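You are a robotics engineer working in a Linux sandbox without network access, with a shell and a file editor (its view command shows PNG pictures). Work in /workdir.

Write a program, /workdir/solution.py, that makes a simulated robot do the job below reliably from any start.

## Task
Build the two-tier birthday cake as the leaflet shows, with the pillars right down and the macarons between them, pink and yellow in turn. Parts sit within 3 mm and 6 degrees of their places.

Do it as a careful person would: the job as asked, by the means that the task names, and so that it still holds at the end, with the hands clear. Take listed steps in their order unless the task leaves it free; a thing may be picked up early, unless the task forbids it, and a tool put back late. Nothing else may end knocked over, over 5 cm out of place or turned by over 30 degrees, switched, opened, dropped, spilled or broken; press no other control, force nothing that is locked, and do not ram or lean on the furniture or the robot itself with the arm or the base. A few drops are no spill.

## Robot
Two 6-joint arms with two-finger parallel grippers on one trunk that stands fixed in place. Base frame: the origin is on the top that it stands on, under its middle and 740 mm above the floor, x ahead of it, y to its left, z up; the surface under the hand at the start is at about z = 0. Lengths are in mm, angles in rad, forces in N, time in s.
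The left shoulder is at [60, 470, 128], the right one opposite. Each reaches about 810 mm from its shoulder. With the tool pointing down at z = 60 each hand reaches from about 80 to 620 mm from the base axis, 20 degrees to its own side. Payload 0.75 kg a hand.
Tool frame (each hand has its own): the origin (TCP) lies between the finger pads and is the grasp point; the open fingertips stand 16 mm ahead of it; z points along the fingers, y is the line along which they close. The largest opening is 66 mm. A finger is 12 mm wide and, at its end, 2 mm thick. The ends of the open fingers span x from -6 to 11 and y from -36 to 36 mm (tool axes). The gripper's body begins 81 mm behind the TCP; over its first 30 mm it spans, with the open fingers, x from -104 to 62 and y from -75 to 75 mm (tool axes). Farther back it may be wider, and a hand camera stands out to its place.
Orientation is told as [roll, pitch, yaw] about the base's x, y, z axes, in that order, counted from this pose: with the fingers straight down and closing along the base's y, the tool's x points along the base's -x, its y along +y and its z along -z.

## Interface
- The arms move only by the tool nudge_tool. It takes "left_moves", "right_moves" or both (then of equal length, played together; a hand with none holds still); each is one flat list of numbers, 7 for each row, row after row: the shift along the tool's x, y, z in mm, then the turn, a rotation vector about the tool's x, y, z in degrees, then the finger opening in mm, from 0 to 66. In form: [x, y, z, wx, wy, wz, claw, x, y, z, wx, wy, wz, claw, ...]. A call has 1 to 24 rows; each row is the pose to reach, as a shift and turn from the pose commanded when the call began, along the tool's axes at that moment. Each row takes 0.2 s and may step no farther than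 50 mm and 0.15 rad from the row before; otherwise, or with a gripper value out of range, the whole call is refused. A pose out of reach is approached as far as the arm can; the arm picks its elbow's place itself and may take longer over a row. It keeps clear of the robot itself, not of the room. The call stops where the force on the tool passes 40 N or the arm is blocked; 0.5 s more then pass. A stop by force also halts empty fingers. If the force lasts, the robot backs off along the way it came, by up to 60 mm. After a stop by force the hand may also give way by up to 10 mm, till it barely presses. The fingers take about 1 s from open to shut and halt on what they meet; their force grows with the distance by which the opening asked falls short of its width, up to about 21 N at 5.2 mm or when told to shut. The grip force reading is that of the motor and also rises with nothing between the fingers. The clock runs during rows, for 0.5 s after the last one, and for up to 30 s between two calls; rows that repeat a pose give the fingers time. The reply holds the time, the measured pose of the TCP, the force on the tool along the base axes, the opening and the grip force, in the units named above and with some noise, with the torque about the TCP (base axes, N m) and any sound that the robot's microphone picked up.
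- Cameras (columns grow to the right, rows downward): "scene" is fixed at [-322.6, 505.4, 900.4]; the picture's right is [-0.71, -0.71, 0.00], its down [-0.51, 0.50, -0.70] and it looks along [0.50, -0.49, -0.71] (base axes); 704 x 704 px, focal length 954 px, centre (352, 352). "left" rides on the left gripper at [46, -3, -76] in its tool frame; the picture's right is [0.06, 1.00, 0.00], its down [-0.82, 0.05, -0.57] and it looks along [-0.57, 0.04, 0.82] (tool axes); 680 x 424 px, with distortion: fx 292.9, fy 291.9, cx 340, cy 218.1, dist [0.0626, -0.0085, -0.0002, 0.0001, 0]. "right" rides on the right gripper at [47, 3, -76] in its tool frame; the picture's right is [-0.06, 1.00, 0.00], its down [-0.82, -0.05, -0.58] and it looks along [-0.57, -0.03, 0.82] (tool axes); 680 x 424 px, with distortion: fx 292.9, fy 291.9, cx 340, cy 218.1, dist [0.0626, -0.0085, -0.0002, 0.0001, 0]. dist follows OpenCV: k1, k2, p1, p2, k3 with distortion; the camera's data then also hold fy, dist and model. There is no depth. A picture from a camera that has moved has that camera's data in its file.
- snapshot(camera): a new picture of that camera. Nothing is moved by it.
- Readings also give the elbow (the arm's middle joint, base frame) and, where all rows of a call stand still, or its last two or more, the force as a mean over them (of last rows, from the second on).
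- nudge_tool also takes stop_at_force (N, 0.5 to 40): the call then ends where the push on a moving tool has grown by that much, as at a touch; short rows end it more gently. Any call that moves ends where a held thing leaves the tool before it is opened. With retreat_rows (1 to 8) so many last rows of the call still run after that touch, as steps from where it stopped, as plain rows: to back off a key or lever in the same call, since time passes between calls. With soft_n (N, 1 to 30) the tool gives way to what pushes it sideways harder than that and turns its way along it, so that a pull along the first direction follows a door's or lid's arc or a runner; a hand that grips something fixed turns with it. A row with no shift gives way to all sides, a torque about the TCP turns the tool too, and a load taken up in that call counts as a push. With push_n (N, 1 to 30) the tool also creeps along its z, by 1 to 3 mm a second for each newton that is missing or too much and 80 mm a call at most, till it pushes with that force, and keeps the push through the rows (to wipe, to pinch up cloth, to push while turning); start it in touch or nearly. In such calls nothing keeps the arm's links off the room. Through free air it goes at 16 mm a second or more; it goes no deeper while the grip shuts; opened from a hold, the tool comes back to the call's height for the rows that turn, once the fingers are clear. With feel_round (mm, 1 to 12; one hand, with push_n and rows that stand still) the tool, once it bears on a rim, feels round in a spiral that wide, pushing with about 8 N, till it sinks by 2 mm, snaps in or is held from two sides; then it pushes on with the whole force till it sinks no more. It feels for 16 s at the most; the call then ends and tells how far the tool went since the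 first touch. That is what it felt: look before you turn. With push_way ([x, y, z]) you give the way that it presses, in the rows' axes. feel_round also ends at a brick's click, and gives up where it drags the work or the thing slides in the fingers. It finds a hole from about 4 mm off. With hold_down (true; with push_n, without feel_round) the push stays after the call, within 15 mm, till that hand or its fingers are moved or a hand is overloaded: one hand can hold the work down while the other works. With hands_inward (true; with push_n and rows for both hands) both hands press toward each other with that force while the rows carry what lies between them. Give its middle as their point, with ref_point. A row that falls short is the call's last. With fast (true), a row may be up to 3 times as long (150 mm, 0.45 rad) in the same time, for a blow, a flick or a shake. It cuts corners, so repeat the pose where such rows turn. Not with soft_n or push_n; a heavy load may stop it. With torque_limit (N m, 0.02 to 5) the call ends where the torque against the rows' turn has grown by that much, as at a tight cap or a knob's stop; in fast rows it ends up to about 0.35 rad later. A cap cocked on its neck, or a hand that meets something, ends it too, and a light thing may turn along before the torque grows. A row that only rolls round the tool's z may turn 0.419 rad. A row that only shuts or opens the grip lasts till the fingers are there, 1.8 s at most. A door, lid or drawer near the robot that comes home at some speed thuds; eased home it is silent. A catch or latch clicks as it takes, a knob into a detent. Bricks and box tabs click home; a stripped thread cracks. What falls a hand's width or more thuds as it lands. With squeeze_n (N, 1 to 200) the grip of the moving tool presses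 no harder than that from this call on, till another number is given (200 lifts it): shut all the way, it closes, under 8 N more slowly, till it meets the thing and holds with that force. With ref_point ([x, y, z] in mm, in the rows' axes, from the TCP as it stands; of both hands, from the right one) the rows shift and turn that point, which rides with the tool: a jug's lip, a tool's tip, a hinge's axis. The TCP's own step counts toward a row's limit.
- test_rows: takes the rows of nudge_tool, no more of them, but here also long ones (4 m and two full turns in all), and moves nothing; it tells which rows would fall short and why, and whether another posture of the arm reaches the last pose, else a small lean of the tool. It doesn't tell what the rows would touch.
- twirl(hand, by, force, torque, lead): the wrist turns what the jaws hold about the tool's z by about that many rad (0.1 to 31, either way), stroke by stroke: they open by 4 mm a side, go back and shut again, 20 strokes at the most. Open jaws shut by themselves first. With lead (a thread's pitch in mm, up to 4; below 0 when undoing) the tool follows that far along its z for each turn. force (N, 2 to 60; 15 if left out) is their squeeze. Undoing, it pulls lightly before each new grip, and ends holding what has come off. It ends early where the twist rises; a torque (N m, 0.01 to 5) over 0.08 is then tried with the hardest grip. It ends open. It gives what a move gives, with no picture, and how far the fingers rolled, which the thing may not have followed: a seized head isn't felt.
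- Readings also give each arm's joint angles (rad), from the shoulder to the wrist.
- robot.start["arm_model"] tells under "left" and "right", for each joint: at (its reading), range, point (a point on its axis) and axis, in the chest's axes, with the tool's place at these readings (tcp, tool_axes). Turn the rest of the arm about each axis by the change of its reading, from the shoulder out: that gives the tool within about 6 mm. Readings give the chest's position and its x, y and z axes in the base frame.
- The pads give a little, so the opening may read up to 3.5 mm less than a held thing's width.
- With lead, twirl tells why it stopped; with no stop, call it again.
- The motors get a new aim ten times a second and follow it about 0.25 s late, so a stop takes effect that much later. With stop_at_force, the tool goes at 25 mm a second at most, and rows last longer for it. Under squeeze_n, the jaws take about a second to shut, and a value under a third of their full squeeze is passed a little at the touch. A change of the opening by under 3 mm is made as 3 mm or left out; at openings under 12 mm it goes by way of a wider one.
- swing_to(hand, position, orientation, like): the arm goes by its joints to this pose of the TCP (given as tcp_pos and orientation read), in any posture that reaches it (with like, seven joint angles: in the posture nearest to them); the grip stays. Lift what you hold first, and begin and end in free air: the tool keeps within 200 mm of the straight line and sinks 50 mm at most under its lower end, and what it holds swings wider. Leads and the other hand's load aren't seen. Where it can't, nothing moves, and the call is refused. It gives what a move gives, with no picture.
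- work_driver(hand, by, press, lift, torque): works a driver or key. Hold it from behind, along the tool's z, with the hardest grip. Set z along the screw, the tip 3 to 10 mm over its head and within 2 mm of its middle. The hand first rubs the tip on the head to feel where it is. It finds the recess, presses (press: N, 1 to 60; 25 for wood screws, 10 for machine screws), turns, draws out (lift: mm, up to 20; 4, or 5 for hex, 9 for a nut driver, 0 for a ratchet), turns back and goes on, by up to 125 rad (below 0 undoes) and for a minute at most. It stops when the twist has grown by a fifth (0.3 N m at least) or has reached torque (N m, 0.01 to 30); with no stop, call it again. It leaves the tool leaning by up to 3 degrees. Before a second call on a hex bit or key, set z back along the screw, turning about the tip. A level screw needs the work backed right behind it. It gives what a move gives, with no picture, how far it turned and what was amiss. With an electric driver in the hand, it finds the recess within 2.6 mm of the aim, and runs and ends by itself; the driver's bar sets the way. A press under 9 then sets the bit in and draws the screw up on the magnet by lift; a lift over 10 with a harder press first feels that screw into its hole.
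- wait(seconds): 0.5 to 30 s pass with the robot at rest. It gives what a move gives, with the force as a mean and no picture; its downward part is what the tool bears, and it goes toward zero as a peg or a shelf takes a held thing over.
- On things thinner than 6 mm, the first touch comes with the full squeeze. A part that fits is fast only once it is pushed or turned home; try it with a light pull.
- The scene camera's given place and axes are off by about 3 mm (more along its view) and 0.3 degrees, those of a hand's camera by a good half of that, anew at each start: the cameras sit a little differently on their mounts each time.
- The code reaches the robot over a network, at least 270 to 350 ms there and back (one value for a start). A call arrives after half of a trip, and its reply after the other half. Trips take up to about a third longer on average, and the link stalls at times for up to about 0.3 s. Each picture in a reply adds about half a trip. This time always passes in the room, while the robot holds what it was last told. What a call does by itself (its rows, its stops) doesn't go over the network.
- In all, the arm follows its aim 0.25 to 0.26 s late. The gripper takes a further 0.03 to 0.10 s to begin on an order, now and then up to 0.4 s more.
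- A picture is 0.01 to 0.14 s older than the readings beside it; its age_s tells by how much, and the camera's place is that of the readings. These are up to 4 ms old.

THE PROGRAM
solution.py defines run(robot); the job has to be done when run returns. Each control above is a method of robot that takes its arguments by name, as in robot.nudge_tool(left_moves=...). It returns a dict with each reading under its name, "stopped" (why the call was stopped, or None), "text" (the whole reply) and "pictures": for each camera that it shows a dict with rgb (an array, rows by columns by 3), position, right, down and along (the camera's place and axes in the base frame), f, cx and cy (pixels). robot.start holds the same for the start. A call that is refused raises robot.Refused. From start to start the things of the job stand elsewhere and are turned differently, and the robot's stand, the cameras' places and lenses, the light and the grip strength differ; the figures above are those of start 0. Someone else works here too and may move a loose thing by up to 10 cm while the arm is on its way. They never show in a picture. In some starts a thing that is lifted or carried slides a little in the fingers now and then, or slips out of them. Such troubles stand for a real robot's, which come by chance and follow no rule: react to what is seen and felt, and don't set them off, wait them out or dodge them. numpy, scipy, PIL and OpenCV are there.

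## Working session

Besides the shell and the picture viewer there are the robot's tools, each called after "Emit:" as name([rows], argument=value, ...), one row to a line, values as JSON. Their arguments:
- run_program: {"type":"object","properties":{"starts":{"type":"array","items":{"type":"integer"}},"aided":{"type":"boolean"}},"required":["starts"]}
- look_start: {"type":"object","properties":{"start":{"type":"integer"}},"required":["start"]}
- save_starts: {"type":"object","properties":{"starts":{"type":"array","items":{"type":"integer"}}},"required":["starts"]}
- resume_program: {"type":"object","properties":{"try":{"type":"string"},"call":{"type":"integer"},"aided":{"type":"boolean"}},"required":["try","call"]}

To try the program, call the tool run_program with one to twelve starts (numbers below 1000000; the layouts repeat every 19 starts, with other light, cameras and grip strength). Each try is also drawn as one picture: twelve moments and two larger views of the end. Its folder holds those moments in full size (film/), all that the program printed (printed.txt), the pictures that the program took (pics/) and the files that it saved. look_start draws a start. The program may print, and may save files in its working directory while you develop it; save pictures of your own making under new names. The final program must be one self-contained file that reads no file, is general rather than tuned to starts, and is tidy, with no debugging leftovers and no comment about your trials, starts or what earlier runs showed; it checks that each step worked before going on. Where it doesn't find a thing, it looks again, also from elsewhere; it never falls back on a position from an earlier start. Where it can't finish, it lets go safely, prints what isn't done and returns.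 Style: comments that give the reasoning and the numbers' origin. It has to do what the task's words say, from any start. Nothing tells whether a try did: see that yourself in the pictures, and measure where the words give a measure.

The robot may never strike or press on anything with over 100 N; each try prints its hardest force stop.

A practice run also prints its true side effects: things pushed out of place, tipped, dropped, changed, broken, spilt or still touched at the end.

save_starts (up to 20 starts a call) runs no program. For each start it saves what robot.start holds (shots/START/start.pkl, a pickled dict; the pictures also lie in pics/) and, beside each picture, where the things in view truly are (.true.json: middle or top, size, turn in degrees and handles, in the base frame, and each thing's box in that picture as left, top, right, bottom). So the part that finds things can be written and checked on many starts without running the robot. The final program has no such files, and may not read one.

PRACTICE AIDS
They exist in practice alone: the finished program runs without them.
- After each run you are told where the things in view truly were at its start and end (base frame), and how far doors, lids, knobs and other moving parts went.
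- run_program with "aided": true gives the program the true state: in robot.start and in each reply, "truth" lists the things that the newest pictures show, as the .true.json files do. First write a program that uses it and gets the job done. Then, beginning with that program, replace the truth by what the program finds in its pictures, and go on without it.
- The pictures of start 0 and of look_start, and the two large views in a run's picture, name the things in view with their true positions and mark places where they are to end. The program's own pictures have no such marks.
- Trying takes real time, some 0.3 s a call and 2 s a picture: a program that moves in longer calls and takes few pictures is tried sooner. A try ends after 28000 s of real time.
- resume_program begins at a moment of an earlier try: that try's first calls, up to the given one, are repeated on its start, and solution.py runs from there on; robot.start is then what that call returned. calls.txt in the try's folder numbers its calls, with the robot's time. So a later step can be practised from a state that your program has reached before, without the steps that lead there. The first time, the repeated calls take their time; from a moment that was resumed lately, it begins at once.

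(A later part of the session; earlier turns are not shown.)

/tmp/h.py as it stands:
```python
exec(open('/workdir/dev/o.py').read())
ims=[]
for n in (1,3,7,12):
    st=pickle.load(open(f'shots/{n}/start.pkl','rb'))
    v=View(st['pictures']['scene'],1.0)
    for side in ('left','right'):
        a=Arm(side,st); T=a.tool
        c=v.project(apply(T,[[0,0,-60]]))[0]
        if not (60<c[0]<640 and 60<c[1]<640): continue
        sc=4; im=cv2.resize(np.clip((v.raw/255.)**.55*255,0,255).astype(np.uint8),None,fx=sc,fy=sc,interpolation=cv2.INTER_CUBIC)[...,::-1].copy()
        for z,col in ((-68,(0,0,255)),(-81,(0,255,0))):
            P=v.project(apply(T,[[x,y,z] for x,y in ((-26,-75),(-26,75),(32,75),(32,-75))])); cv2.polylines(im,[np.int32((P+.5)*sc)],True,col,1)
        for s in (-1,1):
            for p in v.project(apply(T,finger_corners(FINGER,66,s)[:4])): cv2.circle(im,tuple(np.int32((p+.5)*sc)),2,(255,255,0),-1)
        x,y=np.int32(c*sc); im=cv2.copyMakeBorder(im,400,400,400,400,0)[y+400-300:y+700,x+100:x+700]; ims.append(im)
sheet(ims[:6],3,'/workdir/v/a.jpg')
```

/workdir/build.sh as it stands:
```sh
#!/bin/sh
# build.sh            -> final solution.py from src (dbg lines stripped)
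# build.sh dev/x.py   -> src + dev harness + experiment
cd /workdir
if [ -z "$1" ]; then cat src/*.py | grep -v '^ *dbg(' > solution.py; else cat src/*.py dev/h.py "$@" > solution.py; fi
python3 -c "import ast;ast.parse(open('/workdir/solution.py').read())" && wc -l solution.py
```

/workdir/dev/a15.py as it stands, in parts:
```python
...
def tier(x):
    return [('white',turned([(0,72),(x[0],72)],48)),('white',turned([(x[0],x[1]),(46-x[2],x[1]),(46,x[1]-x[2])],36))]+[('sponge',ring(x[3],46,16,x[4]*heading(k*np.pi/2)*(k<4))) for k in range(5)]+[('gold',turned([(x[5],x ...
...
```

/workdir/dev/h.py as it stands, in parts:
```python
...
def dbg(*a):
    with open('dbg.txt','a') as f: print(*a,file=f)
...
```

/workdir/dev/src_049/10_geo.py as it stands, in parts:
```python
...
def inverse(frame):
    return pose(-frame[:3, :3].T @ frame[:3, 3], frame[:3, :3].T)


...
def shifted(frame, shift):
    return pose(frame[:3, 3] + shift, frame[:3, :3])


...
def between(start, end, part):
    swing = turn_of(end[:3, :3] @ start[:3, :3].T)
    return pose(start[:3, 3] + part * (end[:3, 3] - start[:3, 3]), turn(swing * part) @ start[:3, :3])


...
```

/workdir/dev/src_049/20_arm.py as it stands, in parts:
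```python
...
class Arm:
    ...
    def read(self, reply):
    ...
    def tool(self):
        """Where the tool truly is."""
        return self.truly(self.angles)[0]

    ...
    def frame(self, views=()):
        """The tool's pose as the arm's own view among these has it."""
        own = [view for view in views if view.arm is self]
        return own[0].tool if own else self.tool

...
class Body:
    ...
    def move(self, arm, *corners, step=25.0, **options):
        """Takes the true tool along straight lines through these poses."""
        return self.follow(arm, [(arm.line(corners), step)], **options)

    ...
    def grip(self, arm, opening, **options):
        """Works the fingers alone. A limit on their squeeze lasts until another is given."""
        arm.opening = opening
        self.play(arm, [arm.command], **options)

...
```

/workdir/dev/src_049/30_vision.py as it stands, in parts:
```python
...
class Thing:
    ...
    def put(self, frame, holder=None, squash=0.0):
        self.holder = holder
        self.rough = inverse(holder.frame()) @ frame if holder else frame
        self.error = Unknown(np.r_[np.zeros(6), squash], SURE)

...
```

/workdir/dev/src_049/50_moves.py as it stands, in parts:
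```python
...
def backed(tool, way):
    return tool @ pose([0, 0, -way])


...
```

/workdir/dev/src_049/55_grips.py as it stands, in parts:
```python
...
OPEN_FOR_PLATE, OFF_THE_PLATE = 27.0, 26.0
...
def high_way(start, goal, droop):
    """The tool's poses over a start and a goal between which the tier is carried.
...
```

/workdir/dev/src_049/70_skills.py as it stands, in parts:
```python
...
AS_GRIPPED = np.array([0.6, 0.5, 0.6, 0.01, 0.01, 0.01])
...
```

```bash
cd /workdir && cat src/55_grips.py && cat dev/h.py
```

```text
# ------------------------------------------------------------------------------------------------
# Choosing how to hold a part. A grip is the tool's pose in the part's frame.
# ------------------------------------------------------------------------------------------------

HOVER = 14.0          # a part stays this far over its seat's rim while its pose is measured
STAND_OFF = 45.0      # the fingers come in, and go out, along their own line for this way
LOOK_OFF = 100.0      # from this far back they pass over anything that may have been put there
PLAY = 10.0           # how much wider than a part the fingers open next to other things
RIM_IN_HAND = np.array([PAD[0], 0, -2.4])      # 19 mm deep: the upper finger ends 4.6 mm from the cake
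OPEN_FOR_PLATE, OFF_THE_PLATE = 27.0, 26.0
MOST_DROOP = np.radians(12.5)                  # to make up for more, the hand would have to reach into the macarons
ENOUGH_GAP = 10.0     # more clearance than this earns a grip nothing more


def pinch(point, axes):
    return pose(point - axes @ PAD, axes)


def rod_grips(shape):
    """Where the fingers meet nothing but the stretch of the rod that they hold."""
    room = Room([Thing(shape, pose(1000 * UP))])
    grips = [pinch(UP * height, tool_axes(np.radians(spin), np.radians(lean)))
             for height in shape.holds for spin in ((0, 90, 81, 99, 72, 108) if shape is STAR else (0,))
             for lean in (-90, -75, -60, -45, 0, 15, 30, 45, 58, 67, 75, 82, 90, 105)]
    return [grip for grip in grips if room.gap(moved(shifted(grip, 1000 * UP), hand_balls(shape.width + 4))) > 1.2]


def lowest_finger(tool):
    return min(apply(tool, finger_corners(FINGER_ROOM[:1], 20, side))[:, 2].min() for side in (-1, 1))


def macaron_grips():
    """The fingers' ends at the lower shell, 5 mm up, so that they stay off the cake."""
    grips = [pinch(UP * 12, tool_axes(0, np.radians(lean))) for lean in (-20, 0, 15, 30, 42)]
    return [backed(grip, (5 - lowest_finger(grip)) / -grip[2, 2]) for grip in grips]


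def plate_grips():
    """From the side, between two sockets: one finger under the plate, the other on its rim.

    The tier is soft. Pinching the upright rim would bear its weight on a lever of a few mm and crush
    it; this way the lever is the depth of the grip, and the fingers press with about 7 N.
    """
    grips = []
    for way, roll in itertools.product(np.radians((0, -15, 15)), (1, -1)):
        ahead = heading(way)
        axes = np.transpose([roll * np.cross(UP, ahead), roll * UP, ahead])
        grips.append(pose(UP * RIM_TOP / 2 - ahead * (PLATE_RADIUS - RIM / 2) - axes @ RIM_IN_HAND, axes))
    return grips


def lifting(level):
    """The tool's poses that take the plate off its ring, for the level pose that would hold it there.

    Held level, the hand's rail would be in the work top. So it starts dipped, and comes level as it
    rises; the rim rolls 2 mm deeper into the fingers meanwhile. The fingers shut 1.5 mm above the
    rim's middle, so that the lower one meets the plate first and the upper one cannot tip it.
    """
    rim, across = apply(level, RIM_IN_HAND), np.cross(UP, level[:3, 2])
    tools = []
    for rise, dip in ((0, 20), (6, 17), (12, 13), (18, 9), (26, 5), (40, 0)):
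        axes = turn(across * np.radians(dip)) @ level[:3, :3]
        tools.append(pose(rim + UP * (rise + 1.5) - axes @ (RIM_IN_HAND + [0, 0, 1.75]), axes))
    return tools


def high_way(start, goal, droop):
    """The tool's poses over a start and a goal between which the tier is carried.

    It leans back a little, so that it would rather slide into the fingers than out of them. If it
    droops more than the hand can make up for, its far edge needs more height.
    """
    pitch = min(droop, MOST_DROOP) + np.radians(4)
    height = max(start[2, 3], goal[2, 3]) + 25 + 2 * PLATE_RADIUS * max(droop - pitch, 0)
    return [pose([*tool[:2, 3], height], turn(unit(np.cross(tool[:3, 2], UP)) * (pitch - np.arcsin(tool[2, 2]))) @ tool[:3, :3])
            for tool in (start, goal)]


def grips_of(shape):
    return rod_grips(shape) if shape in RODS else plate_grips() if shape is TIER else macaron_grips()


def spun(shape, frame):
    """The frames in which the part is the same as in this one."""
    return [frame @ pose(axes=about_z(spin)) for spin in np.radians(range(0, 360, shape.spin))]


def nearest(frames, frame):
    return max(frames, key=lambda other: np.trace(other[:3, :3].T @ frame[:3, :3]))


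def is_lying(frame):
    return frame[2, 2] < 0.5


def firmness(shape, grip):
    """A part is steered best when it is held low, and seen by the hand's camera at a small lean."""
    lean = np.arctan2(-grip[2, 0], -grip[2, 2])
    if shape in RODS:
        return -1.5 * abs(lean - 0.5) - 0.02 * (apply(grip, PAD)[2] - shape.spike)
    return -2 * abs(lean - 0.1)


def ease(arm, room, stations):
    """How well an arm fits at (tool pose, opening) stations: their least clearance, less its strain.

    It counts as a strain too if the hand's camera cannot see what is between the fingers at the first of them.
    """
    postures = []
    for tool, _ in stations:
        postures.append(arm.posture(tool))
        if postures[-1] is None or np.abs(postures[-1] - postures[-2:][0]).max() > 1.0:
            return -np.inf
    gap = ENOUGH_GAP
    for angles, (_, opening) in zip(postures, stations):
        gap = min(gap, room.gap(arm_balls(arm, angles, opening)))
        if gap < 1.0:
            return -np.inf
    # Small moves come out coarse near the straight wrist, and with the wrist rolled far round.
    strain = 6 * max(0.0, 0.7 - min(angles[4] for angles in postures)) + 0.5 * abs(postures[0][3]) + 0.2 * abs(postures[0][5])
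    strain += 0.35 * max(0.0, 8 - min(arm.own_gap(angles) for angles in postures))
    tool, opening = stations[0]
    between_fingers = apply(tool, PAD + np.outer(np.linspace(-0.4, 0.4, 5), [0, opening, 0]))
    strain += 6 * np.mean(~room.in_sight(apply(tool, arm.camera[:3, 3]), between_fingers))
    # What has gone wrong from one side is rather tried from another, some 20 degrees off at least.
    return gap - strain - 4 * sum(any(span(tool, spot) < 100 for tool, _ in stations) for spot in arm.shunned)


def taking(thing, grip):
    """The tool's pose for a grip, drawn back where the fingers would go into what the part lies on."""
    tool, level = thing.frame() @ grip, CAKE_TOP * (getattr(thing.holder, "shape", None) is CAKE)
    return backed(tool, max(0.0, level + 0.5 - lowest_finger(tool)) / max(-tool[2, 2], 0.3))


def raised(tool):
    """Fingers that are meant to come near to what a part lies on are judged higher up."""
    return shifted(tool, 7 * UP)


def best_pick(arm, room, thing, grip):
    """The ease and the tool's pose of the best way round to take a part with this grip."""
    shape, choices = thing.shape, []
    for frame in spun(shape, np.eye(4)):
        tool, wide = taking(thing, frame @ grip), shape.width + PLAY
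        stations = [(backed(tool, way), wide) for way in np.linspace(0, LOOK_OFF, 5)[1:]]
        if is_lying(thing.frame()):
            if abs(tool[2, 1]) < 0.34 and tool[2, 2] < -0.6:
                choices.append((ease(arm, room, [(raised(tool), wide)] + stations) + 4 * tool[2, 2] ** 2 - 8 * abs(tool[2, 1]) - 4, tool))
        else:
            stations = [(tool if shape.spike else raised(tool), wide), (shifted(tool, UP * (shape.spike + 20)), shape.width)] + stations
            choices.append((ease(arm, room, stations), tool))
    return best(choices)


def best_setting(arm, room, shape, seat, grip):
    """The ease and the part's pose of the best way round to set it down with this grip."""
    choices = []
    for frame in spun(shape, seat):
        tool, rise, wide = frame @ grip, shape.spike + HOVER, shape.width + PLAY
        stations = [(tool if shape.spike else raised(tool), wide), (shifted(tool, UP * rise), shape.width + 2),
                    (backed(tool, STAND_OFF), wide), (backed(tool, STAND_OFF / 2), wide),
                    (shifted(tool, UP * (rise + 7) / 2), shape.width + 2)]
        choices.append((ease(arm, room, stations), frame))
    return best(choices)


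def best_carrying(arm, room, frame, seat):
    """The ease and the grip with which an arm best takes the tier from this pose to its seat."""
    choices = []
    for grip in plate_grips():
        for start in spun(TIER, frame):
            lift, end = lifting(start @ grip), nearest(spun(TIER, seat), start) @ grip
            high, over = high_way(lift[-1], shifted(end, UP * (TIER.spike + HOVER)), MOST_DROOP / 2)
            tools = [backed(lift[0], LOOK_OFF), lift[0], lift[-1], *(between(high, over, k / 4) for k in range(5)),
                     end, backed(end, OFF_THE_PLATE)]
            score = ease(arm, room, [(tool, OPEN_FOR_PLATE) for tool in tools]) - 4 * abs(grip[1, 2])
            choices.append((score, inverse(frame) @ start @ grip))
    return best(choices)


# ---- dev harness ----
import pickle, time, traceback, os, re
COUNT={'white cake pillar':4,'red candle':4,'pink macaron':2,'yellow macaron':2}
PICS={}
np.set_printoptions(suppress=True,linewidth=220,precision=2)
def dbg(*a):
    with open('dbg.txt','a') as f: print(*a,file=f)
class Spy:
    """wraps robot: keeps all replies and truth"""
    def __init__(s,r): s.r=r; s.start=r.start; s.Refused=r.Refused; s.truth={}; s.all={}; s.hands={}; s.seen={}; s.log=[]; s.t=0; s.note(r.start); s.n=0
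    def note(s,o):
        names={t['name'] for t in o.get('truth',[])}
        for n in names:
            new=[t for t in o['truth'] if t['name']==n]
            for t in new:
                old=s.all.setdefault(n,[]); c=np.array(t['centre'],float)
                near=min([length(c-u) for u in old] or [0])
                hands=min([length(c-h) for h in s.hands.values()] or [999])
                if near>3 and hands>75 and (len(old)>=COUNT.get(n,1)): dbg('   ~~MOVED',n,c,'by %.0f'%near,'call',getattr(s,'n',0))
                if near>3 or not old: old.append(c)
            s.truth[n]=new
        for k in ('left','right'):
            if k+'_tcp_pos' in o: s.hands[k]=np.array(o[k+'_tcp_pos'])
        for l in o.get('text','').split('\n'):
            if l and not l.startswith(('time_s','left_','right_','chest','truth')):
                key=re.sub(r'[-\d.]+','#',l)[:60]
                if s.seen.get(key,0)<3: dbg('   ~~TEXT',getattr(s,'n',0),l[:300])
                s.seen[key]=s.seen.get(key,0)+1
        s.t=o.get('time_s',s.t)
    def near(s,thing):
        nm={'pillar':'white cake pillar','candle':'red candle','star':'gold star topper','top tier':'small white cake'}.get(thing.shape.name,thing.shape.name)
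        T=s.truth.get(nm)
        if not T: return ''
        c=apply(thing.frame(),[0,0,getattr(thing.shape,'long',38 if nm[0]=='s' else 21)/2]); t=min(T,key=lambda t:length(np.array(t['centre'])-c))
        return 'TRUE %s tilt %s yaw %s est-true %s'%(t['centre'],t['tilt'],t['yaw'],np.round(c-t['centre'],1))
    def __getattr__(s,n):
        f=getattr(s.r,n)
        def g(**k):
            o=f(**k); s.note(o); s.n+=1; s.last=o
            if n=='snapshot':
                rgb=o['pictures'][k['camera']]['rgb']; nm='p%04d.png'%s.n; cv2.imwrite(nm,rgb[...,::-1],[16,1]); PICS[id(rgb)]=(nm,rgb)
                while len(PICS)>40: PICS.pop(next(iter(PICS)))
            return o
        return g
def eye(arm,target,dist,yaw,lean,pixel=(340,130)):
    ax=tool_axes(yaw,lean); cam=arm.camera
    ray=cam[:3,:3]@unit([(pixel[0]-340)/292,(pixel[1]-218)/292,1])
    return pose(np.array(target)-ax@(cam[:3,3]+ray*dist),ax)
def rep(B,arm,goal,tag):
    T=arm.tool
    dbg('%-10s %s t%.1f miss'%(tag,arm.side[0],B.robot.t),T[:3,3]-goal[:3,3],np.degrees(turn_of(T[:3,:3]@goal[:3,:3].T)),'dq',(arm.angles-arm.solve(goal,arm.angles))*1e3,'q',arm.angles,'gap',arm.gap)
def table_gain(view):
    px=view.raw[:130].reshape(-1,3).astype(float)
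    return px
def dump(obj,name):
    class P(pickle.Pickler):
        def persistent_id(s,o):
            if isinstance(o,type) and globals().get(o.__name__) is o and o.__module__==Unknown.__module__: return o.__name__
            if isinstance(o,Spy) or type(o).__name__=='function' and '<locals>' in o.__qualname__: return 'None'
            if isinstance(o,np.ndarray) and id(o) in PICS: return 'pic:'+PICS[id(o)][0]
            if isinstance(o,np.ndarray) and o.dtype==np.float32 and o.ndim==3 and o.shape[0]==424: return 'None'
            if isinstance(o,np.ndarray) and o.dtype==np.uint8 and o.shape==(424,680): return ('mask',cv2.imencode('.png',o)[1].tobytes())
            if isinstance(o,Shape) and SHAPES.get(o.name) is o: return 'shape:'+o.name
            if type(o).__name__=='Robot': return 'None'
    with open(name,'wb') as f: P(f).dump(obj)
def load(name):
    class U(pickle.Unpickler):
        def persistent_load(s,n):
            if isinstance(n,tuple): return cv2.imdecode(np.frombuffer(n[1],np.uint8),0)
            if n.startswith('pic:'): return cv2.imread(os.path.dirname(name)+'/'+n[4:])[...,::-1].copy()
            return SHAPES.get(n[6:]) if n.startswith("shape:") else globals().get(n)
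    with open(name,'rb') as f: return U(f).load()

SHAPES={s.name:s for s in [*globals().values(),*MACARONS.values()] if isinstance(s,Shape)}
LOG=[]
_fit=fit
_measure=Scene.measure
def _logged(S,views,things,*a,**k):
    ta=_measure(S,views,things,*a,**k)
    try:
        ims=[]; room=Room(list(dict.fromkeys(S.things+things)))
        for v in views if SAVE_FITS else []:
            im=np.clip(v.rgb,0,255).astype(np.uint8)[...,::-1].copy(); im=cv2.resize(im,None,fx=1.5,fy=1.5,interpolation=cv2.INTER_CUBIC)
            for t in things:
                fr=t.drawn(views); pts,nr,num=outline(v,t.pieces,fr)
                if len(pts): ok=room.in_sight(v.camera[:3,3],apply(fr,pts),t); pts,nr,num=pts[ok],nr[ok],num[ok]
                if not len(pts): continue
                px=v.project(apply(fr,pts)); e,g=seek_edges(v,px,nr,np.array([t.pieces[n][0] for n in num]),2)
                for p,q,ok in zip(px,e,g): cv2.circle(im,tuple(int(u) for u in np.round((p+.5)*1.5-.5)),1,(0,255,0) if ok and np.linalg.norm(p-q)<1.3 else (0,0,255),-1)
            cs,_=cv2.findContours(cv2.resize(v.blocked,im.shape[1::-1],interpolation=cv2.INTER_NEAREST),cv2.RETR_LIST,cv2.CHAIN_APPROX_SIMPLE); cv2.drawContours(im,cs,-1,(255,255,0),1)
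            ims.append(im)
        if ims:
            LOG.append(0); cv2.imwrite('fit%03d.jpg'%len(LOG),np.hstack(ims),[1,80]); dbg('      fit%03d'%len(LOG),' '.join('%s %.2f'%(t.shape.name,agreement(ta,t)) for t in things))
    except Exception: dbg(traceback.format_exc())
    return ta
Scene.measure=_logged
SAVE_FITS=True
T0=time.time()
def keep(S):
    dump(S,'st%03d.pkl'%S.robot.n); return 'real %.0f cpu %.0f'%(time.time()-T0,time.process_time())

RECS=[]
def record(S,views,things):
    RECS.append(0); nm='rec%03d.pkl'%len(RECS); dump((S,views,things,dict(S.robot.truth)),nm); return nm

def gname(g):
    p=apply(g,PAD); h=g[:2,1]
    return 'h%.0f/%.0f%s'%(p[2],np.degrees(np.arctan2(-g[2,0],-g[2,2])),'s' if abs(h[0])>.9 else '')
```

```bash
cd /workdir && cat src/50_moves.py && cat src/80_job.py
```

```text
# ------------------------------------------------------------------------------------------------
# Getting about and looking, among the things that are known
# ------------------------------------------------------------------------------------------------

TRAVEL_GAP = 22.0         # fast moves cut corners by up to a centimetre
SIGHT_PIXEL = (340, 125)  # a spot of a hand's picture that the open fingers leave a wide field around


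class Trouble(Exception):
    """A step did not work out; the message says how."""


def aimed(arm, target, distance, yaw, lean, pixel=SIGHT_PIXEL):
    """The tool's pose from which its camera has the target at this distance and pixel."""
    axes = tool_axes(yaw, lean)
    ray = unit([(pixel[0] - 340) / 292, (pixel[1] - 218) / 292, 1])
    return pose(target - axes @ apply(arm.camera, ray * distance), axes)


def backed(tool, way):
    return tool @ pose([0, 0, -way])


def lifts(arm, angles):
    """A posture, and ever higher ones: straight up from it, or raised by the shoulder."""
    higher = [posture for rise in (60, 140, 260) for posture in (
        arm.solve(shifted(arm.truly(angles)[0], UP * rise), angles), angles - np.eye(6)[1] * rise / 450)]
    return [angles] + [posture for posture in higher if arm.at_ease(posture, 0.0)]


def coarse(balls):
    """Fewer and larger balls that still hold a hand's fingers."""
    fine = balls[:, 3] < 2
    return np.vstack([balls[fine][::7] + [0, 0, 0, 5], balls[~fine]])


def behind(eye, targets, balls):
    """Which targets are hidden by balls, these being taken a little larger to close the gaps between them."""
    ways = targets - eye
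    parts = np.clip((balls[:, :3] - eye) @ ways.T / np.sum(ways ** 2, axis=1), 0, 1)
    return (np.linalg.norm(eye + parts[..., None] * ways - balls[:, None, :3], axis=2) < balls[:, 3:] + 2.5).any(axis=0)


class Scene(Body):
    """The arms among the things."""

    def __init__(self, robot):
        super().__init__(robot)
        self.things = [Thing(FIXTURES, np.eye(4))]

    def room(self, without=(), balls=None):
        """What stands about; what a hand holds counts as part of that arm."""
        return Room([thing for thing in self.things if thing not in without and thing.holder not in self.arms], balls)

    def balls(self, arm, angles=None):
        load = moved(arm.held.local, thing_balls(arm.held.shape)) if arm.held else None
        return arm_balls(arm, arm.angles if angles is None else angles, max(arm.gap, arm.opening), load)

    def gap(self, arm, angles, room):
        """An arm's clearance in a posture; 8 mm from itself are as good as the full gap from the room."""
        return min(room.gap(self.balls(arm, angles)), arm.own_gap(angles) + TRAVEL_GAP - 8)

    def rest_posture(self, arm):
        """High on the arm's own side, out of the other's way."""
        side = np.sign(arm.shoulder[1])
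        return arm.posture(pose([265, side * 385, 290], tool_axes(-side * 0.4, 0.15)))

    def way_out(self, arm, angles, room):
        """Postures along up to three straight lines that lead from a tight spot into the open.

        They go up or back along the fingers, and sideways only where that gains nothing.
        """
        way, gap = [angles], self.gap(arm, angles, room)
        least = min(gap, 6) - 1.5
        aside = [(unit(heading(k * np.pi / 4) + UP * slope), 0.6) for slope in (0.6, 0) for k in range(8)]
        for _ in range(3):
            tool, found = arm.truly(way[-1])[0], (0.3, (way, gap))
            for direction, worth in [(UP, 1), (unit(UP - tool[:3, 2]), 1), (-tool[:3, 2], 1)] + aside:
                longer, free = way, gap
                for distance in range(12, 140, 12):
                    if least < free < TRAVEL_GAP + 3 and found[0] < (TRAVEL_GAP + 3 - gap) * worth - distance / 150:
                        goal = shifted(tool, direction * distance)
                        longer = longer + [arm.solve(goal, longer[-1])]
                        at_ease = span(arm.truly(longer[-1])[0], goal) < 1 and arm.at_ease(longer[-1], 0.0)
                        free = self.gap(arm, longer[-1], room) if at_ease else least
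                        gain = min(free, TRAVEL_GAP + 3) - gap
                        found = best([found, (gain * worth - distance / 150, (longer, free))])
            if found[1][0] is way:
                break
            way, gap = found[1]
        return way

    def route(self, arm, goal, room):
        """Legs that lead to the goal clear of the room: slowly out, across, and slowly in.

        The way across is straight in the joints, or rises at its ends.
        """
        leaving, arriving = self.way_out(arm, arm.angles, room), self.way_out(arm, goal, room)[::-1]
        start, end = leaving[-1], arriving[0]
        gaps = [self.gap(arm, angles, room) for angles in (start, end)]
        ups, downs = lifts(arm, start), lifts(arm, end)
        pairs = sorted(itertools.product(range(len(ups)), range(len(downs))), key=sum)
        for detour, (first, last) in itertools.product(([], [self.rest_posture(arm)]), pairs):
            way = [start, ups[first], *detour, downs[last], end]
            postures = arm.paced(way, 16.0)
            # Near both ends the way cannot be freer than the ends themselves are.
            steps = np.arange(len(postures))
            needs = np.minimum(TRAVEL_GAP - 2.5, np.minimum(0.7 * gaps[0] + steps, 0.7 * gaps[1] + steps[::-1]) - 1)
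            if all(self.gap(arm, postures[k], room) >= needs[k] for k in np.argsort(steps % 4, kind="stable")):
                return [leg for leg in ((leaving, 15.0), (way, 40.0), (arriving, 12.0)) if len(leg[0]) > 1]
        return None

    def travel(self, arm, goal, priority=True):
        """Takes an arm to a pose or a posture. With priority it sends the other to rest if that is in the way."""
        arm.bias = np.zeros(6)
        if goal.ndim == 2:
            tool, seed = goal, arm.posture(goal)
            goal = arm.solve(tool, self.rest_posture(arm) if seed is None else seed)
            if span(arm.truly(goal)[0], tool) > 3 or not arm.at_ease(goal, 0.0):
                raise Trouble(f"the {arm.side} arm does not reach there")
        other, there = self.other(arm), self.balls(arm, goal)
        for _ in range(2):
            room = self.room(balls=coarse(self.balls(other)))
            legs = self.route(arm, goal, room) if room.gap(there) > min(self.room().gap(there) - 1, 12) else None
            if legs is not None or not priority:
                break
            self.rest(other, priority=False)
        if legs is None or arm.keeps_level:
            raise Trouble(f"the {arm.side} arm has no free way")
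        if not self.follow(arm, legs):
            raise Trouble(f"the {arm.side} arm was held up on its way")

    def try_travel(self, arm, goal, priority=True):
        try:
            self.travel(arm, goal, priority)
        except Trouble as trouble:
            dbg('   (no travel)', trouble)
            return False
        return True

    def rest(self, arm, priority=True):
        if np.abs(arm.angles - self.rest_posture(arm)).max() > 0.1 and not arm.keeps_level:
            self.travel(arm, self.rest_posture(arm), priority)

    def post(self, arm, targets, liking, distances, busy=()):
        """Takes an arm to where it sees most of the targets, as well liked by `liking(line of sight)` as can be.

        `busy` is the postures that the other arm will take meanwhile; the first is the one for the
        pictures. Returns whether there was such a place.
        """
        targets, other = np.atleast_2d(targets), self.other(arm)
        taken = [arm_balls(other, angles, max(other.gap, other.opening)) for angles in (*busy, other.angles)]
        room, middle, choices = self.room(balls=coarse(np.vstack(taken)) if busy else None), targets.mean(axis=0), []
        for distance, yaw, lean in itertools.product(distances, np.radians(range(-180, 180, 15)), np.arange(7) * 0.2):
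            tool = aimed(arm, middle, distance, yaw, lean)
            angles, eye = arm.posture(tool), apply(tool, arm.camera[:3, 3])
            seen = 0 if angles is None else np.mean(room.in_sight(eye, targets) & ~behind(eye, targets, taken[0]))
            if seen > 0.3:
                effort = 0.15 * np.abs(angles - arm.angles).max() + 0.004 * distance + 0.2 * abs(angles[3])
                choices.append((effort - 3 * min(seen, 0.8) - liking(unit(middle - eye)), angles))
        posts = (angles for _, angles in sorted(choices, key=lambda choice: choice[0])
                 if self.gap(arm, angles, room) > TRAVEL_GAP + 6)
        return any(self.try_travel(arm, angles, not busy) for angles in itertools.islice(posts, 0, 12, 3))

    def match(self, views, things, reaches, also=()):
        """Fits things to views, leaving out what is hidden, and the holes that have a rod in them."""
        for thing in things:
            rods = [other.local[:2, 3] for other in self.things if other.holder is thing and other.local[2, 3] < 30]
            thing.pieces = [(kind, corners) for kind, corners in thing.shape.pieces
                            if kind != "sponge" or all(length(corners.mean(axis=0)[:2] - rod) > 6 for rod in rods)]
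        return fit(views, things, reaches, also, Room(list(dict.fromkeys(self.things + things))))

    def measure(self, views, things, reaches=(12, 7, 4, 2)):
        """Fits things to views from where the arms are. These keep what the views tell about them."""
        tally = self.match(views, things, reaches)
        for view in views:
            view.arm.bias = view.error.value.copy()
        return tally


# ------------------------------------------------------------------------------------------------
# The job
# ------------------------------------------------------------------------------------------------

SETBACKS = 14
STOPOVER = 5.0        # mm of clearance that it is worth to set a part down twice
# A part may be 3 mm and 6 degrees off. At first only two thirds of that is let pass, since the
# measuring errs too; a part that has been set more than once has to pass with more.
LEEWAYS = (0.66, 0.66, 0.8, 0.9, 1.0)


class Step:
    """One part of the leaflet's steps: what goes where on which cake."""

    def __init__(self, shape, base, place, spin=0.0):
        self.shape, self.base, self.seat = shape, base, pose(place - UP * shape.spike, about_z(spin))
        self.part, self.tries = None, 0

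    @property
    def done(self):
        if self.part is None or self.part.holder is not self.base:
            return False
        sideways, rise, angle = mismatch(self.part, self.part.frame(), seat_on(self.base, self.seat))
        leeway = LEEWAYS[min(self.tries, len(LEEWAYS) - 1)]
        # A part in a hole, or on the pillars, can only be right or far off; a macaron can lie anywhere.
        if self.shape.spike:
            return max(sideways, rise) < 5 and angle < 6 * max(leeway, self.shape is not STAR)
        return sideways < 3 * leeway and rise < 5 and angle < 6


class Builder(Handler):
    def __init__(self, robot):
        super().__init__(robot)
        self.steps, self.step = [], None
        self.setbacks = []       # the step at which each of them came

    def read_leaflet(self):
        """Pillars, macarons, top tier, star, candles. Of like parts the far ones go first, while the way is free."""
        def far_first(places, arm):
            return sorted(places, key=lambda place: -length(apply(self.cake.frame(), place) - arm.shoulder))

        steps = [Step(PILLAR, self.cake, hole) for hole in far_first(PILLAR_HOLES, self.left)]
        for place in far_first(ring(MACARON_RING, CAKE_TOP, 4), self.right):
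            steps.append(Step(MACARONS["pink" if abs(place[1]) > 1 else "yellow"], self.cake, place))
        steps.append(Step(TIER, self.cake, UP * (CAKE_TOP - PILLAR.spike + PILLAR.long + TIER.spike)))
        steps.append(Step(STAR, self.tier, STAR_HOLE, np.pi / 2))
        return steps + [Step(CANDLE, self.tier, CANDLE_HOLES[k]) for k in (0, 3, 1, 2)]

    def next_step(self):
        """The first that is not done. What is under the top tier is out of reach once that is on."""
        if any(arm.held for arm in self.arms):
            return self.step
        steps = [step for step in self.steps if step.base is self.tier or self.tier.holder is not self.cake]
        return next((step for step in steps if not step.done and step.tries <= len(LEEWAYS)), None)

    def stopovers(self, step):
        """Where a part can wait for another grip: the star turned in its hole, other parts in a free seat."""
        if step.shape is STAR:
            return [step.seat @ pose(axes=about_z(spin)) for spin in np.radians([90, 60, 120, 30, 150])]
        return [other.seat for other in self.steps if other.shape is step.shape and other is not step and not other.done]

    def plan(self, step):
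        """The part, the arm, the tool's pose and the seat to go to: its own, or a stopover if that is much easier."""
        placed = [other.part for other in self.steps if other.done]
        parts = [thing for thing in self.things if thing.shape is step.shape and thing not in placed]
        if not parts or step.base not in self.things:
            raise Trouble(f"a {step.shape.name} or its place is not to be seen")
        # A part that is on the cake but not in its place would be in the way.
        parts = [part for part in parts if part.holder is step.base] or parts
        score, choice = self.choose_pick(parts, seat_on(step.base, step.seat))
        found = (score, choice and (*choice, step.seat))
        for seat in self.stopovers(step):
            if found[0] < ENOUGH_GAP - 2 - STOPOVER:
                waiting = Thing(step.shape, seat_on(step.base, seat), step.base)
                onward = self.choose_pick([waiting], seat_on(step.base, step.seat), found[0] + STOPOVER, parts)[0]
                score, choice = self.choose_pick(parts, waiting.frame(), found[0] + STOPOVER) if onward > NONE[0] else NONE
                found = best([found, (min(score, onward) - STOPOVER, choice and (*choice, seat))])
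        if found[1] is None:
            raise Trouble(f"neither hand can bring a {step.shape.name} to its place")
        dbg('   choice %.1f' % found[0], 'STOPOVER' * (found[1][3] is not step.seat))
        return found[1]

    def do(self, step):
        arm, seat = next((arm for arm in self.arms if arm.held), None), step.seat
        if arm is None and step.shape is TIER:
            arm = self.pick_tier(seat_on(step.base, seat))
        elif arm is None:
            thing, arm, tool, seat = self.plan(step)
            dbg('PICK', thing.shape.name, arm.side, gname(inverse(thing.frame()) @ tool), 'call', self.robot.n, self.robot.t)
            self.pick(arm, thing, tool)
        if step.shape is not TIER:
            seats = (seat for seat in [seat, step.seat] + self.stopovers(step)
                     if best_setting(arm, self.room(), step.shape, seat_on(step.base, seat), inverse(arm.held.local)) is not NONE)
            seat = next(seats, None)
        if seat is None:
            self.lay_aside(arm)
            raise Trouble(f"the {step.shape.name} cannot be set down as it is held")
        for other in self.steps:
            other.part = arm.held if other is step else None if other.part is arm.held else other.part
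        self.set_down(arm, step.base, seat)
        step.tries += 1
        self.left.shunned, self.right.shunned = [], []

    def inspect(self, base):
        parts = [step.part for step in self.steps if step.base is base]
        top = base.place + UP * (CAKE_TOP + 60 if base is self.cake else TIER_TOP + 100)
        self.check_seats(self.circle(top, ((-0.8, 0.6), (0.8, 0.6)), (190, 240, 290)), base, [part for part in parts if part])

    def work(self):
        """Does the steps in their order, with a look at all that is done before the top tier and at the end."""
        inspected = False
        while True:
            self.step = step = self.next_step()
            dbg('=== STEP', step and self.steps.index(step), 'call', self.robot.n, 't', self.robot.t, keep(self))
            if not inspected and (step is None or step.shape is TIER and self.tier.holder is None):
                self.inspect(self.tier if step is None else self.cake)
                inspected = True
            elif step is None:
                return
            else:
                self.do(step)
                inspected = False

    def recover(self):
        """After a setback: feels what the hands still hold, and looks at everything anew."""
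        self.take(self.robot.wait(seconds=0.5))
        for arm in self.arms:
            if arm.held and arm.read_gap < LEAST_GAP * arm.held.shape.width:
                self.things.remove(arm.held)
                arm.held.put(NOWHERE)
                arm.held = None
        for arm in self.arms:
            if arm.held and (self.setbacks.count(self.step) > 2 or droop_in(arm) > MOST_DROOP):
                self.lay_aside(arm)
            if not arm.held:
                self.rest(arm)
                arm.opening = WIDE_OPEN
        self.take_stock(self.survey())

    def build(self):
        while len(self.setbacks) < SETBACKS:
            try:
                if self.steps:
                    self.recover()
                else:
                    for arm in self.arms:
                        self.anchor(arm)
                    for arm in self.arms:
                        self.rest(arm)
                    self.get_bearings()
                    self.steps = self.read_leaflet()
                return self.work()
            except (Trouble, self.robot.Refused) as trouble:
                print(f"Setback: {trouble}")
                dbg('!!! SETBACK', trouble, 'call', self.robot.n, 't', self.robot.t)
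                self.setbacks.append(self.step)
                for arm in self.arms:
                    arm.shunned.append(arm.tool)

    def leave(self):
        """Lets go of what is still held, takes the hands away and tells what is not done."""
        for arm in self.arms:
            try:
                if arm.held:
                    self.lay_aside(arm)
                self.rest(arm)
            except (Trouble, self.robot.Refused) as trouble:
                print(f"The {arm.side} hand is not clear: {trouble}")
        undone = [step.shape.name for step in self.steps if not step.done] if self.steps else ["everything"]
        print("Not done: " + ", ".join(undone) if undone else "The cake is built.")


def run(robot):
    builder = Builder(robot)
    builder.build()
    builder.leave()
```

```bash
cd /workdir && cat src/20_arm.py
```

```text
# ------------------------------------------------------------------------------------------------
# The arms
# ------------------------------------------------------------------------------------------------

JOINTS = [0, 1, 3, 4, 5, 6]       # of the seven angles in a reading, the third is no joint
WIDE_OPEN = 66.0
ASTRAY = 40.0                     # mm from where it should have come to; friction makes half of that at full reach
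# The elbow is straight at 0.2 rad and the wrist at 0; the last of the reach is kept for sag and corrections.
LEAST_ELBOW, LEAST_WRIST = 0.5, 0.18
FOLDED_ELBOW = 2.0                # only from here on can the hand come near to its own arm

# A joint comes to rest short of its command by its friction, and beyond it by its sag (rad, the
# sag per unit of Arm.load). These are starting values; each arm learns the rest as it moves.
FRICTION = np.array([5.0, 12.0, 8.0, 3.0, 3.0, 5.0]) * 1e-3
SAG = np.array([0.0, 2.8, 3.3, 15.0, 5.0, 0.0]) * 1e-3
# A joint is left alone where its move would shift the fingers by under about a quarter of a mm.
DEAD_BAND = np.array([0.5, 0.6, 0.8, 1.5, 1.5, 4.0]) * 1e-3

# How far an arm truly is from its readings: six joint offsets (rad, largest at the wrist), the
# give of shoulder, elbow and wrist under their load, the stand of its foot in x and y (mm), and the
# seat of the camera (the given "good half" of 3 mm and 0.3 degrees). The usual values are this
# robot's, as its cameras see it.
USUAL_CALIBRATION = np.r_[np.zeros(7), -0.0013, 0.005, np.zeros(3), -1.0, np.zeros(4)]
CALIBRATION_SPREAD = np.r_[np.radians([0.9, 0.7, 0.8, 2.0, 2.0, 3.0]), 0.001, 0.002, 0.008, 9.0, 3.5,
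                           1.5, 1.5, 2.0, np.radians([0.2, 0.2, 0.2])]


class Arm:
    """Kinematics of one arm, what it truly does, and what it was last told."""

    def __init__(self, side, start):
        model = start["arm_model"][side]
        chest = pose(start["chest position"], squared_up(np.transpose(start["chest axes"])))
        self.side = side
        self.points = apply(chest, np.array(model["point"])[JOINTS])
        self.axes = np.array([unit(chest[:3, :3] @ model["axis"][j]) for j in JOINTS])
        self.zero = np.array(model["at"])[JOINTS]
        self.limits = np.array(model["range"])[JOINTS]
        self.home = chest @ pose(model["tcp"], squared_up(np.transpose(model["tool_axes"])))
        self.shoulder = self.points[1]
        self.wrist = apply(inverse(self.home), self.points[4])
        self.calibration = Unknown(USUAL_CALIBRATION, CALIBRATION_SPREAD)
        self.bias = np.zeros(6)                 # what the last picture showed beyond the calibration
        self.opening = WIDE_OPEN
        self.held = None
        self.hold = None                        # the held part's pose in the tool's frame, and its spread
        self.gain = 1.0                         # what makes the work top grey in its camera
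        self.way = np.zeros(6)                  # the way that each joint last moved
        self.learned = np.zeros((2, 6))         # what the friction model misses, down and up
        self.shunned = []                       # the tool's poses at the setbacks of the present step
        self.read(start)
        self.command = self.angles.copy()
        self.mounts = []
        self.note_mount(start["pictures"][side])

    def read(self, reply):
        side = self.side
        axes = Rotation.from_euler("xyz", reply[side + "_orientation"]).as_matrix() @ FINGERS_DOWN
        self.read_pose = pose(reply[side + "_tcp_pos"], axes)
        # The tool's pose has more digits than the joint angles, so these are taken from it.
        self.angles = self.solve(self.read_pose, np.array(reply[side + "_joint angles"])[JOINTS], self.chain)
        self.squeeze = reply[side + "_gripper_force"]
        # Around a held thing the pads give, and the fingers stand wider than they read.
        self.gap = max(reply[side + "_opening"], self.held.shape.width + 1 if self.held else 0)
        self.read_gap = reply[side + "_opening"]

    def note_mount(self, picture):
        """The camera's given place on the hand, as the median over the pictures so far."""
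        self.mounts.append(six_of(inverse(self.read_pose) @ given_pose(picture)))
        self.mount = small(np.median(self.mounts, axis=0))

    def chain(self, angles):
        """The tool's pose, and a point and the axis of each joint."""
        axes, shift = np.eye(3), np.zeros(3)
        points, lines = np.empty((6, 3)), np.empty((6, 3))
        for j in range(6):
            points[j], lines[j] = axes @ self.points[j] + shift, axes @ self.axes[j]
            step = turn(lines[j] * (angles[j] - self.zero[j]))
            axes, shift = step @ axes, step @ (shift - points[j]) + points[j]
        return pose(shift, axes) @ self.home, points, lines

    def load(self, angles):
        """Gravity's torque on each joint, about in N m, from rough masses of arm and hand."""
        tool, points, lines = self.chain(angles)
        torque = np.zeros(6)
        for middle, mass, last in (((points[1] + points[2]) / 2, 0.8, 2), ((points[2] + points[4]) / 2, 0.7, 3),
                                   (apply(tool, [0, 0, -120]), 0.8, 6)):
            arms = middle - points[:last]
            torque[:last] += mass * (lines[:last, 1] * arms[:, 0] - lines[:last, 0] * arms[:, 1]) / 100
        return torque

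    def offsets(self, angles):
        value = self.calibration.value
        return value[:6] + np.array([0, value[6], value[7], value[8], value[8], 0]) * self.load(angles)

    @property
    def stand(self):
        return np.r_[self.calibration.value[9:11], 0]

    def calibrated(self, angles):
        tool, points, lines = self.chain(angles + self.offsets(angles))
        return shifted(tool, self.stand), points + self.stand, lines

    def truly(self, angles):
        tool, points, lines = self.calibrated(angles)
        return tool @ small(self.bias), points, lines

    @property
    def tool(self):
        """Where the tool truly is."""
        return self.truly(self.angles)[0]

    @property
    def keeps_level(self):
        """The top tier only hangs in the fingers; an arm that has it must not swing about."""
        return self.held is not None and self.held.shape is TIER

    def frame(self, views=()):
        """The tool's pose as the arm's own view among these has it."""
        own = [view for view in views if view.arm is self]
        return own[0].tool if own else self.tool

    @property
    def camera(self):
        """The camera's true pose in the tool's frame."""
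        return self.mount @ small(self.calibration.value[11:])

    def solve(self, goal, seed, model=None):
        """Joint angles near the seed that bring the tool to the goal, or as near as they can."""
        angles = np.array(seed, float)
        weight = np.array([1, 1, 1, 200, 200, 200.0])
        for _ in range(30):
            tool, points, lines = (model or self.truly)(angles)
            miss = np.r_[goal[:3, 3] - tool[:3, 3], turn_of(goal[:3, :3] @ tool[:3, :3].T)] * weight
            if length(miss) < 0.02:
                break
            slope = np.vstack([np.cross(lines, tool[:3, 3] - points).T, lines.T]) * weight[:, None]
            step = np.linalg.solve(slope.T @ slope + np.eye(6), slope.T @ miss)
            angles = np.clip(angles + step * min(1, 0.4 / np.abs(step).max()), *self.limits.T)
        return angles

    def posture(self, goal):
        """The joint angles, elbow up, for a pose of the tool, in closed form; None where the arm is not at ease."""
        wrist = apply(goal, self.wrist) - self.shoulder - self.stand
        upper, fore = self.points[2] - self.shoulder, self.points[4] - self.points[2]
        if not 150 < length(wrist) < length(upper) + length(fore) or length(wrist[:2]) < 70:
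            return None
        bend = np.arccos((wrist @ wrist - upper @ upper - fore @ fore) / (2 * length(upper) * length(fore)))
        steps = np.zeros(6)
        steps[0] = angle_about(self.axes[0], upper + fore, wrist)
        steps[2] = bend - angle_about(self.axes[2], upper, fore)
        swing, elbow = turn(self.axes[0] * steps[0]), turn(self.axes[2] * steps[2])
        steps[1] = angle_about(self.axes[1], upper + elbow @ fore, swing.T @ wrist)
        rest = (swing @ turn(self.axes[1] * steps[1]) @ elbow).T @ goal[:3, :3] @ self.home[:3, :3].T
        steps[4] = np.arccos(np.clip(self.axes[3] @ rest @ self.axes[5], -1, 1)) - self.zero[4]
        pitch = turn(self.axes[4] * steps[4])
        steps[3] = angle_about(self.axes[3], pitch @ self.axes[5], rest @ self.axes[5])
        rest = (turn(self.axes[3] * steps[3]) @ pitch).T @ rest
        steps[5] = angle_about(self.axes[5], self.axes[4], rest @ self.axes[4])
        angles = wrap(self.zero + steps)
        angles -= self.offsets(angles)
        return angles if self.at_ease(angles) else None

    def at_ease(self, angles, margin=0.12):
        """Clear of the joints' ends, and of a straight elbow or wrist, where joints swing wildly."""
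        inside = (angles > self.limits[:, 0] + margin) & (angles < self.limits[:, 1] - margin)
        return inside.all() and angles[2] > LEAST_ELBOW + margin and angles[4] > LEAST_WRIST + margin

    def own_gap(self, angles):
        """The hand's way to where the robot may halt it before its own foot and upper arm; sizes from test_rows."""
        if angles[2] < FOLDED_ELBOW:
            return np.inf
        tool, points, _ = self.chain(angles)
        balls = moved(tool, np.vstack([HAND_BALLS * [1, 1, 1, 1.4], hand_balls(WIDE_OPEN)[::9]]))
        foot = outside(np.linalg.norm(balls[:, :2] - self.shoulder[:2], axis=1) - 116, balls[:, 2] - 100)
        upper_arm = cdist(balls[:, :3], np.linspace(points[1], points[2], 12)).min(axis=1) - 60
        return (np.minimum(foot, upper_arm) - balls[:, 3]).min()

    def line(self, corners, seed=None):
        """The postures along straight lines through these poses, from the seed's posture on."""
        postures = [self.angles if seed is None else seed]
        start = self.truly(postures[0])[0]
        for end in corners:
            count = int(span(start, end) / 20) + 1
            for k in range(count):
                postures.append(self.solve(between(start, end, (k + 1) / count), postures[-1]))
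            start = end
        return postures

    def paced(self, postures, step):
        """Postures along a way, the tool at most `step` mm on from each to the next, easing in and out."""
        fine = np.vstack([postures[0]] + [np.linspace(a, b, int(np.abs(b - a).max() / 0.1) + 2)[1:]
                                          for a, b in zip(postures, postures[1:])])
        tools = [self.chain(angles)[0] for angles in fine]
        legs = np.maximum([span(a, b) for a, b in zip(tools, tools[1:])], 180 * np.abs(np.diff(fine, axis=0)).max(1))
        marks = np.r_[0, np.cumsum(legs + 1e-6)]
        count = int(np.ceil(marks[-1] / step))
        speeds = np.r_[0.5, np.ones(count - 1), 0.6, 0.25] if count > 1 else np.ones(1 + (marks[-1] > 5))
        ways = np.cumsum(speeds) / speeds.sum() * marks[-1]
        return np.transpose([np.interp(ways, marks, column) for column in fine.T])

    def lead(self, angles, way):
        """How far the command has to be ahead of these angles for a joint that moves this way."""
        learned = np.where(way > 0, self.learned[1], np.where(way < 0, self.learned[0], self.learned.mean(0)))
        return FRICTION * way - SAG * self.load(angles) + learned

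    def commands(self, postures):
        """The joint commands under which the arm goes through these postures."""
        aim, way = self.angles.copy(), self.way.copy()
        # A joint that goes on the same way keeps the lead that it has now: if it stuck short of
        # its last aim, it is thereby pushed harder.
        rest = np.clip(self.command - aim - self.lead(aim, way),
                       -0.6 * FRICTION - 0.004 * (way < 0), 0.6 * FRICTION + 0.004 * (way >= 0))
        result = []
        for wanted in postures:
            step = wanted - aim
            moves = np.abs(step) > DEAD_BAND
            rest = np.where(moves & (np.sign(step) != way), 0.0, rest * np.exp(-np.abs(step) / 0.2))
            way, aim = np.where(moves, np.sign(step), way), np.where(moves, wanted, aim)
            result.append(aim + self.lead(aim, way) + rest)
        return result, way

    def learn(self, before):
        """After a free move: note how much lead the joints that did move have turned out to need."""
        miss = self.command - self.angles - self.lead(self.angles, self.way)
        for j in np.flatnonzero(np.abs(self.angles - before) > 0.006):
            self.learned[int(self.way[j] > 0), j] += 0.3 * np.clip(miss[j], -FRICTION[j], FRICTION[j])


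def given_pose(picture):
    return pose(picture["position"], squared_up(np.transpose([picture["right"], picture["down"], picture["along"]])))


def span(start, end):
    """The way between two poses in mm; a turn counts as the arc of a point 280 mm out."""
    return max(length(end[:3, 3] - start[:3, 3]), 280 * length(turn_of(inverse(start) @ end)))


class Body:
    """Both arms: turns true poses into rows, and pictures into views."""

    def __init__(self, robot):
        self.robot = robot
        self.left, self.right = self.arms = Arm("left", robot.start), Arm("right", robot.start)

    def other(self, arm):
        return self.right if arm is self.left else self.left

    def take(self, reply):
        for arm in self.arms:
            arm.read(reply)
        return reply

    def anchor(self, arm):
        """Rows count from the commanded pose, which no reading tells; a swing to the spot sets it."""
        arm.way = np.zeros(6)
        arm.command = arm.angles + arm.lead(arm.angles, arm.way)
        goal = arm.chain(arm.command)[0]
        orientation = Rotation.from_matrix(goal[:3, :3] @ FINGERS_DOWN).as_euler("xyz")
        try:
            self.take(self.robot.swing_to(hand=arm.side, position=goal[:3, 3].tolist(), orientation=orientation.tolist(),
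                                          like=np.insert(arm.angles, 2, 0.0).tolist()))
        except self.robot.Refused:
            # It refuses in touch with things. After a stop there, the robot counts from the measured pose.
            arm.command = arm.angles.copy()

    def play(self, arm, commands, **options):
        """Sends an arm's joint commands as rows. Returns whether they ran to the end."""
        rows = [arm.command]
        for command in commands:
            # A row may step 50 mm and 0.15 rad at most.
            jump = inverse(arm.chain(rows[-1])[0]) @ arm.chain(command)[0]
            parts = int(max(length(jump[:3, 3]) / 46, length(turn_of(jump)) / 0.138)) + 1
            rows += list(np.linspace(rows[-1], command, parts + 1)[1:])
        for batch in np.array_split(rows[1:], -(-len(rows[1:]) // 24)):
            shifts = [inverse(arm.chain(arm.command)[0]) @ arm.chain(row)[0] for row in batch]
            moves = [float(v) for shift in shifts for v in (*shift[:3, 3], *np.degrees(turn_of(shift)), arm.opening)]
            reply = self.take(self.robot.nudge_tool(**{arm.side + "_moves": moves}, **options))
            arm.command = batch[-1]
            sagged = arm.chain(arm.command - arm.lead(arm.angles, np.zeros(6)))[0]
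            if reply["stopped"] or "out of reach" in reply["text"] or span(arm.read_pose, sagged) > ASTRAY:
                dbg('   STOPPED', reply['stopped'], self.robot.n)
                self.anchor(arm)
                return False
        return True

    def follow(self, arm, legs, **options):
        """Takes an arm along legs of (postures, mm a row). Returns whether it ran to the end."""
        before = arm.angles
        plan, arm.way = arm.commands(np.vstack([arm.paced(*leg) for leg in legs]))
        if not self.play(arm, plan, **options):
            return False
        arm.learn(before)
        return True

    def move(self, arm, *corners, step=25.0, **options):
        """Takes the true tool along straight lines through these poses."""
        return self.follow(arm, [(arm.line(corners), step)], **options)

    def settle(self, arm, goal, point=(0, 0, 0), sideways=0.8, upright=2.0, tries=5):
        """Corrects until a point of the tool is this near to its place. Returns what is left."""
        for attempt in range(tries + 1):
            miss = apply(goal, point) - apply(arm.tool, point)
            if attempt == tries or (length(miss[:2]) <= sideways and abs(miss[2]) <= upright):
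                return miss
            self.move(arm, goal, step=12.0)

    def grip(self, arm, opening, **options):
        """Works the fingers alone. A limit on their squeeze lasts until another is given."""
        arm.opening = opening
        self.play(arm, [arm.command], **options)

    def look(self, arm, worker=None):
        """A view with the robot masked out. To the working hand, its work is nearer than the other arm."""
        picture = self.robot.snapshot(camera=arm.side)["pictures"][arm.side]
        arm.note_mount(picture)
        view = View(picture, arm)
        for body in arm_bodies(arm, True) + ([] if arm is worker else arm_bodies(self.other(arm), False)):
            view.cover(body)
        return view
```

```bash
cd /workdir && sed -n '1,/^def variant/p' dev/e29.py | sed '$d' > dev/e30.py && cat >> dev/e30.py <<'EOF'
def variant(S,R,arm,tier,lift,squeeze):
    k=int(open('/workdir/dev/arg.txt').read()); open('/workdir/dev/arg.txt','w').write(str(k+1))
    mode=MODES[k%len(MODES)]; dbg('MODE',mode,squeeze)
    take=S.take
    def logged(reply):
        t=R.truth.get('small white cake',[{}])[0]; out=take(reply)
        dbg('R',R.n,'%.1f'%reply['time_s'],'z %.1f'%(arm.tool[2,3]-lift[0][2,3]),'pitch %.1f'%np.degrees(np.arcsin(arm.tool[2,2])),'gap',reply['right_opening'],'gf',reply['right_gripper_force'],'tier',t.get('centre'),t.get('tilt'),t.get('size'),reply['stopped'] or '')
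        return out
    S.take=logged
    def hold():
        local=inverse(arm.tool)@tier.frame(); tier.put(arm.tool@local,arm); arm.held,arm.hold=tier,(tier.local,AS_GRIPPED)
    def fine(stages,n=2):
        out=[]
        for a,b in zip(stages,stages[1:]): out+=[between(a,b,(i+1)/n) for i in range(n)]
        return out
    def wait(s): S.take(R.wait(seconds=s))
    if mode=='a':
        for sq in [1.]+list(np.linspace(1,squeeze,9)): S.grip(arm,0,squeeze_n=float(sq))
        hold()
        for t in fine(lift): S.move(arm,t,step=3.0)
    elif mode=='b':
        for sq in (1.,1.,1.5,2.): S.grip(arm,0,squeeze_n=float(sq))
        hold(); sq=2.
        for t in fine(lift,3):
            S.move(arm,t,step=3.0)
            while sq<min(squeeze,arm.squeeze*1.4)-0.2:
                sq=min(sq+0.7,squeeze,arm.squeeze*1.4); dbg('  limit %.1f'%sq); S.grip(arm,0,squeeze_n=float(sq))
    elif mode[0]=='c':
        S.grip(arm,float(mode[1:]),squeeze_n=200); hold()
        for t in fine(lift): S.move(arm,t,step=3.0)
    wait(1.5); wait(1.5)
    dbg('carry')
    top=arm.tool
    up=high_way(top,top,0.1)[0]
    for t in (up,shifted(up,[0,60,0]),up,lift[-1]): S.move(arm,t,step=10.0)
    dbg('down')
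    for t in fine(lift[:1:-1]): S.move(arm,t,step=3.0)
    wait(1.0); wait(1.0)
    arm.held=None; S.grip(arm,21)
    S.move(arm,*lift[1::-1],step=4.0); S.grip(arm,OPEN_FOR_PLATE); S.move(arm,backed(arm.tool,70),step=8.0); wait(3.0)
MODES=['a','b','c11.5','c12']
EOF
echo 0 > dev/arg.txt; ./build.sh dev/e30.py
```

```text
2361 solution.py
```

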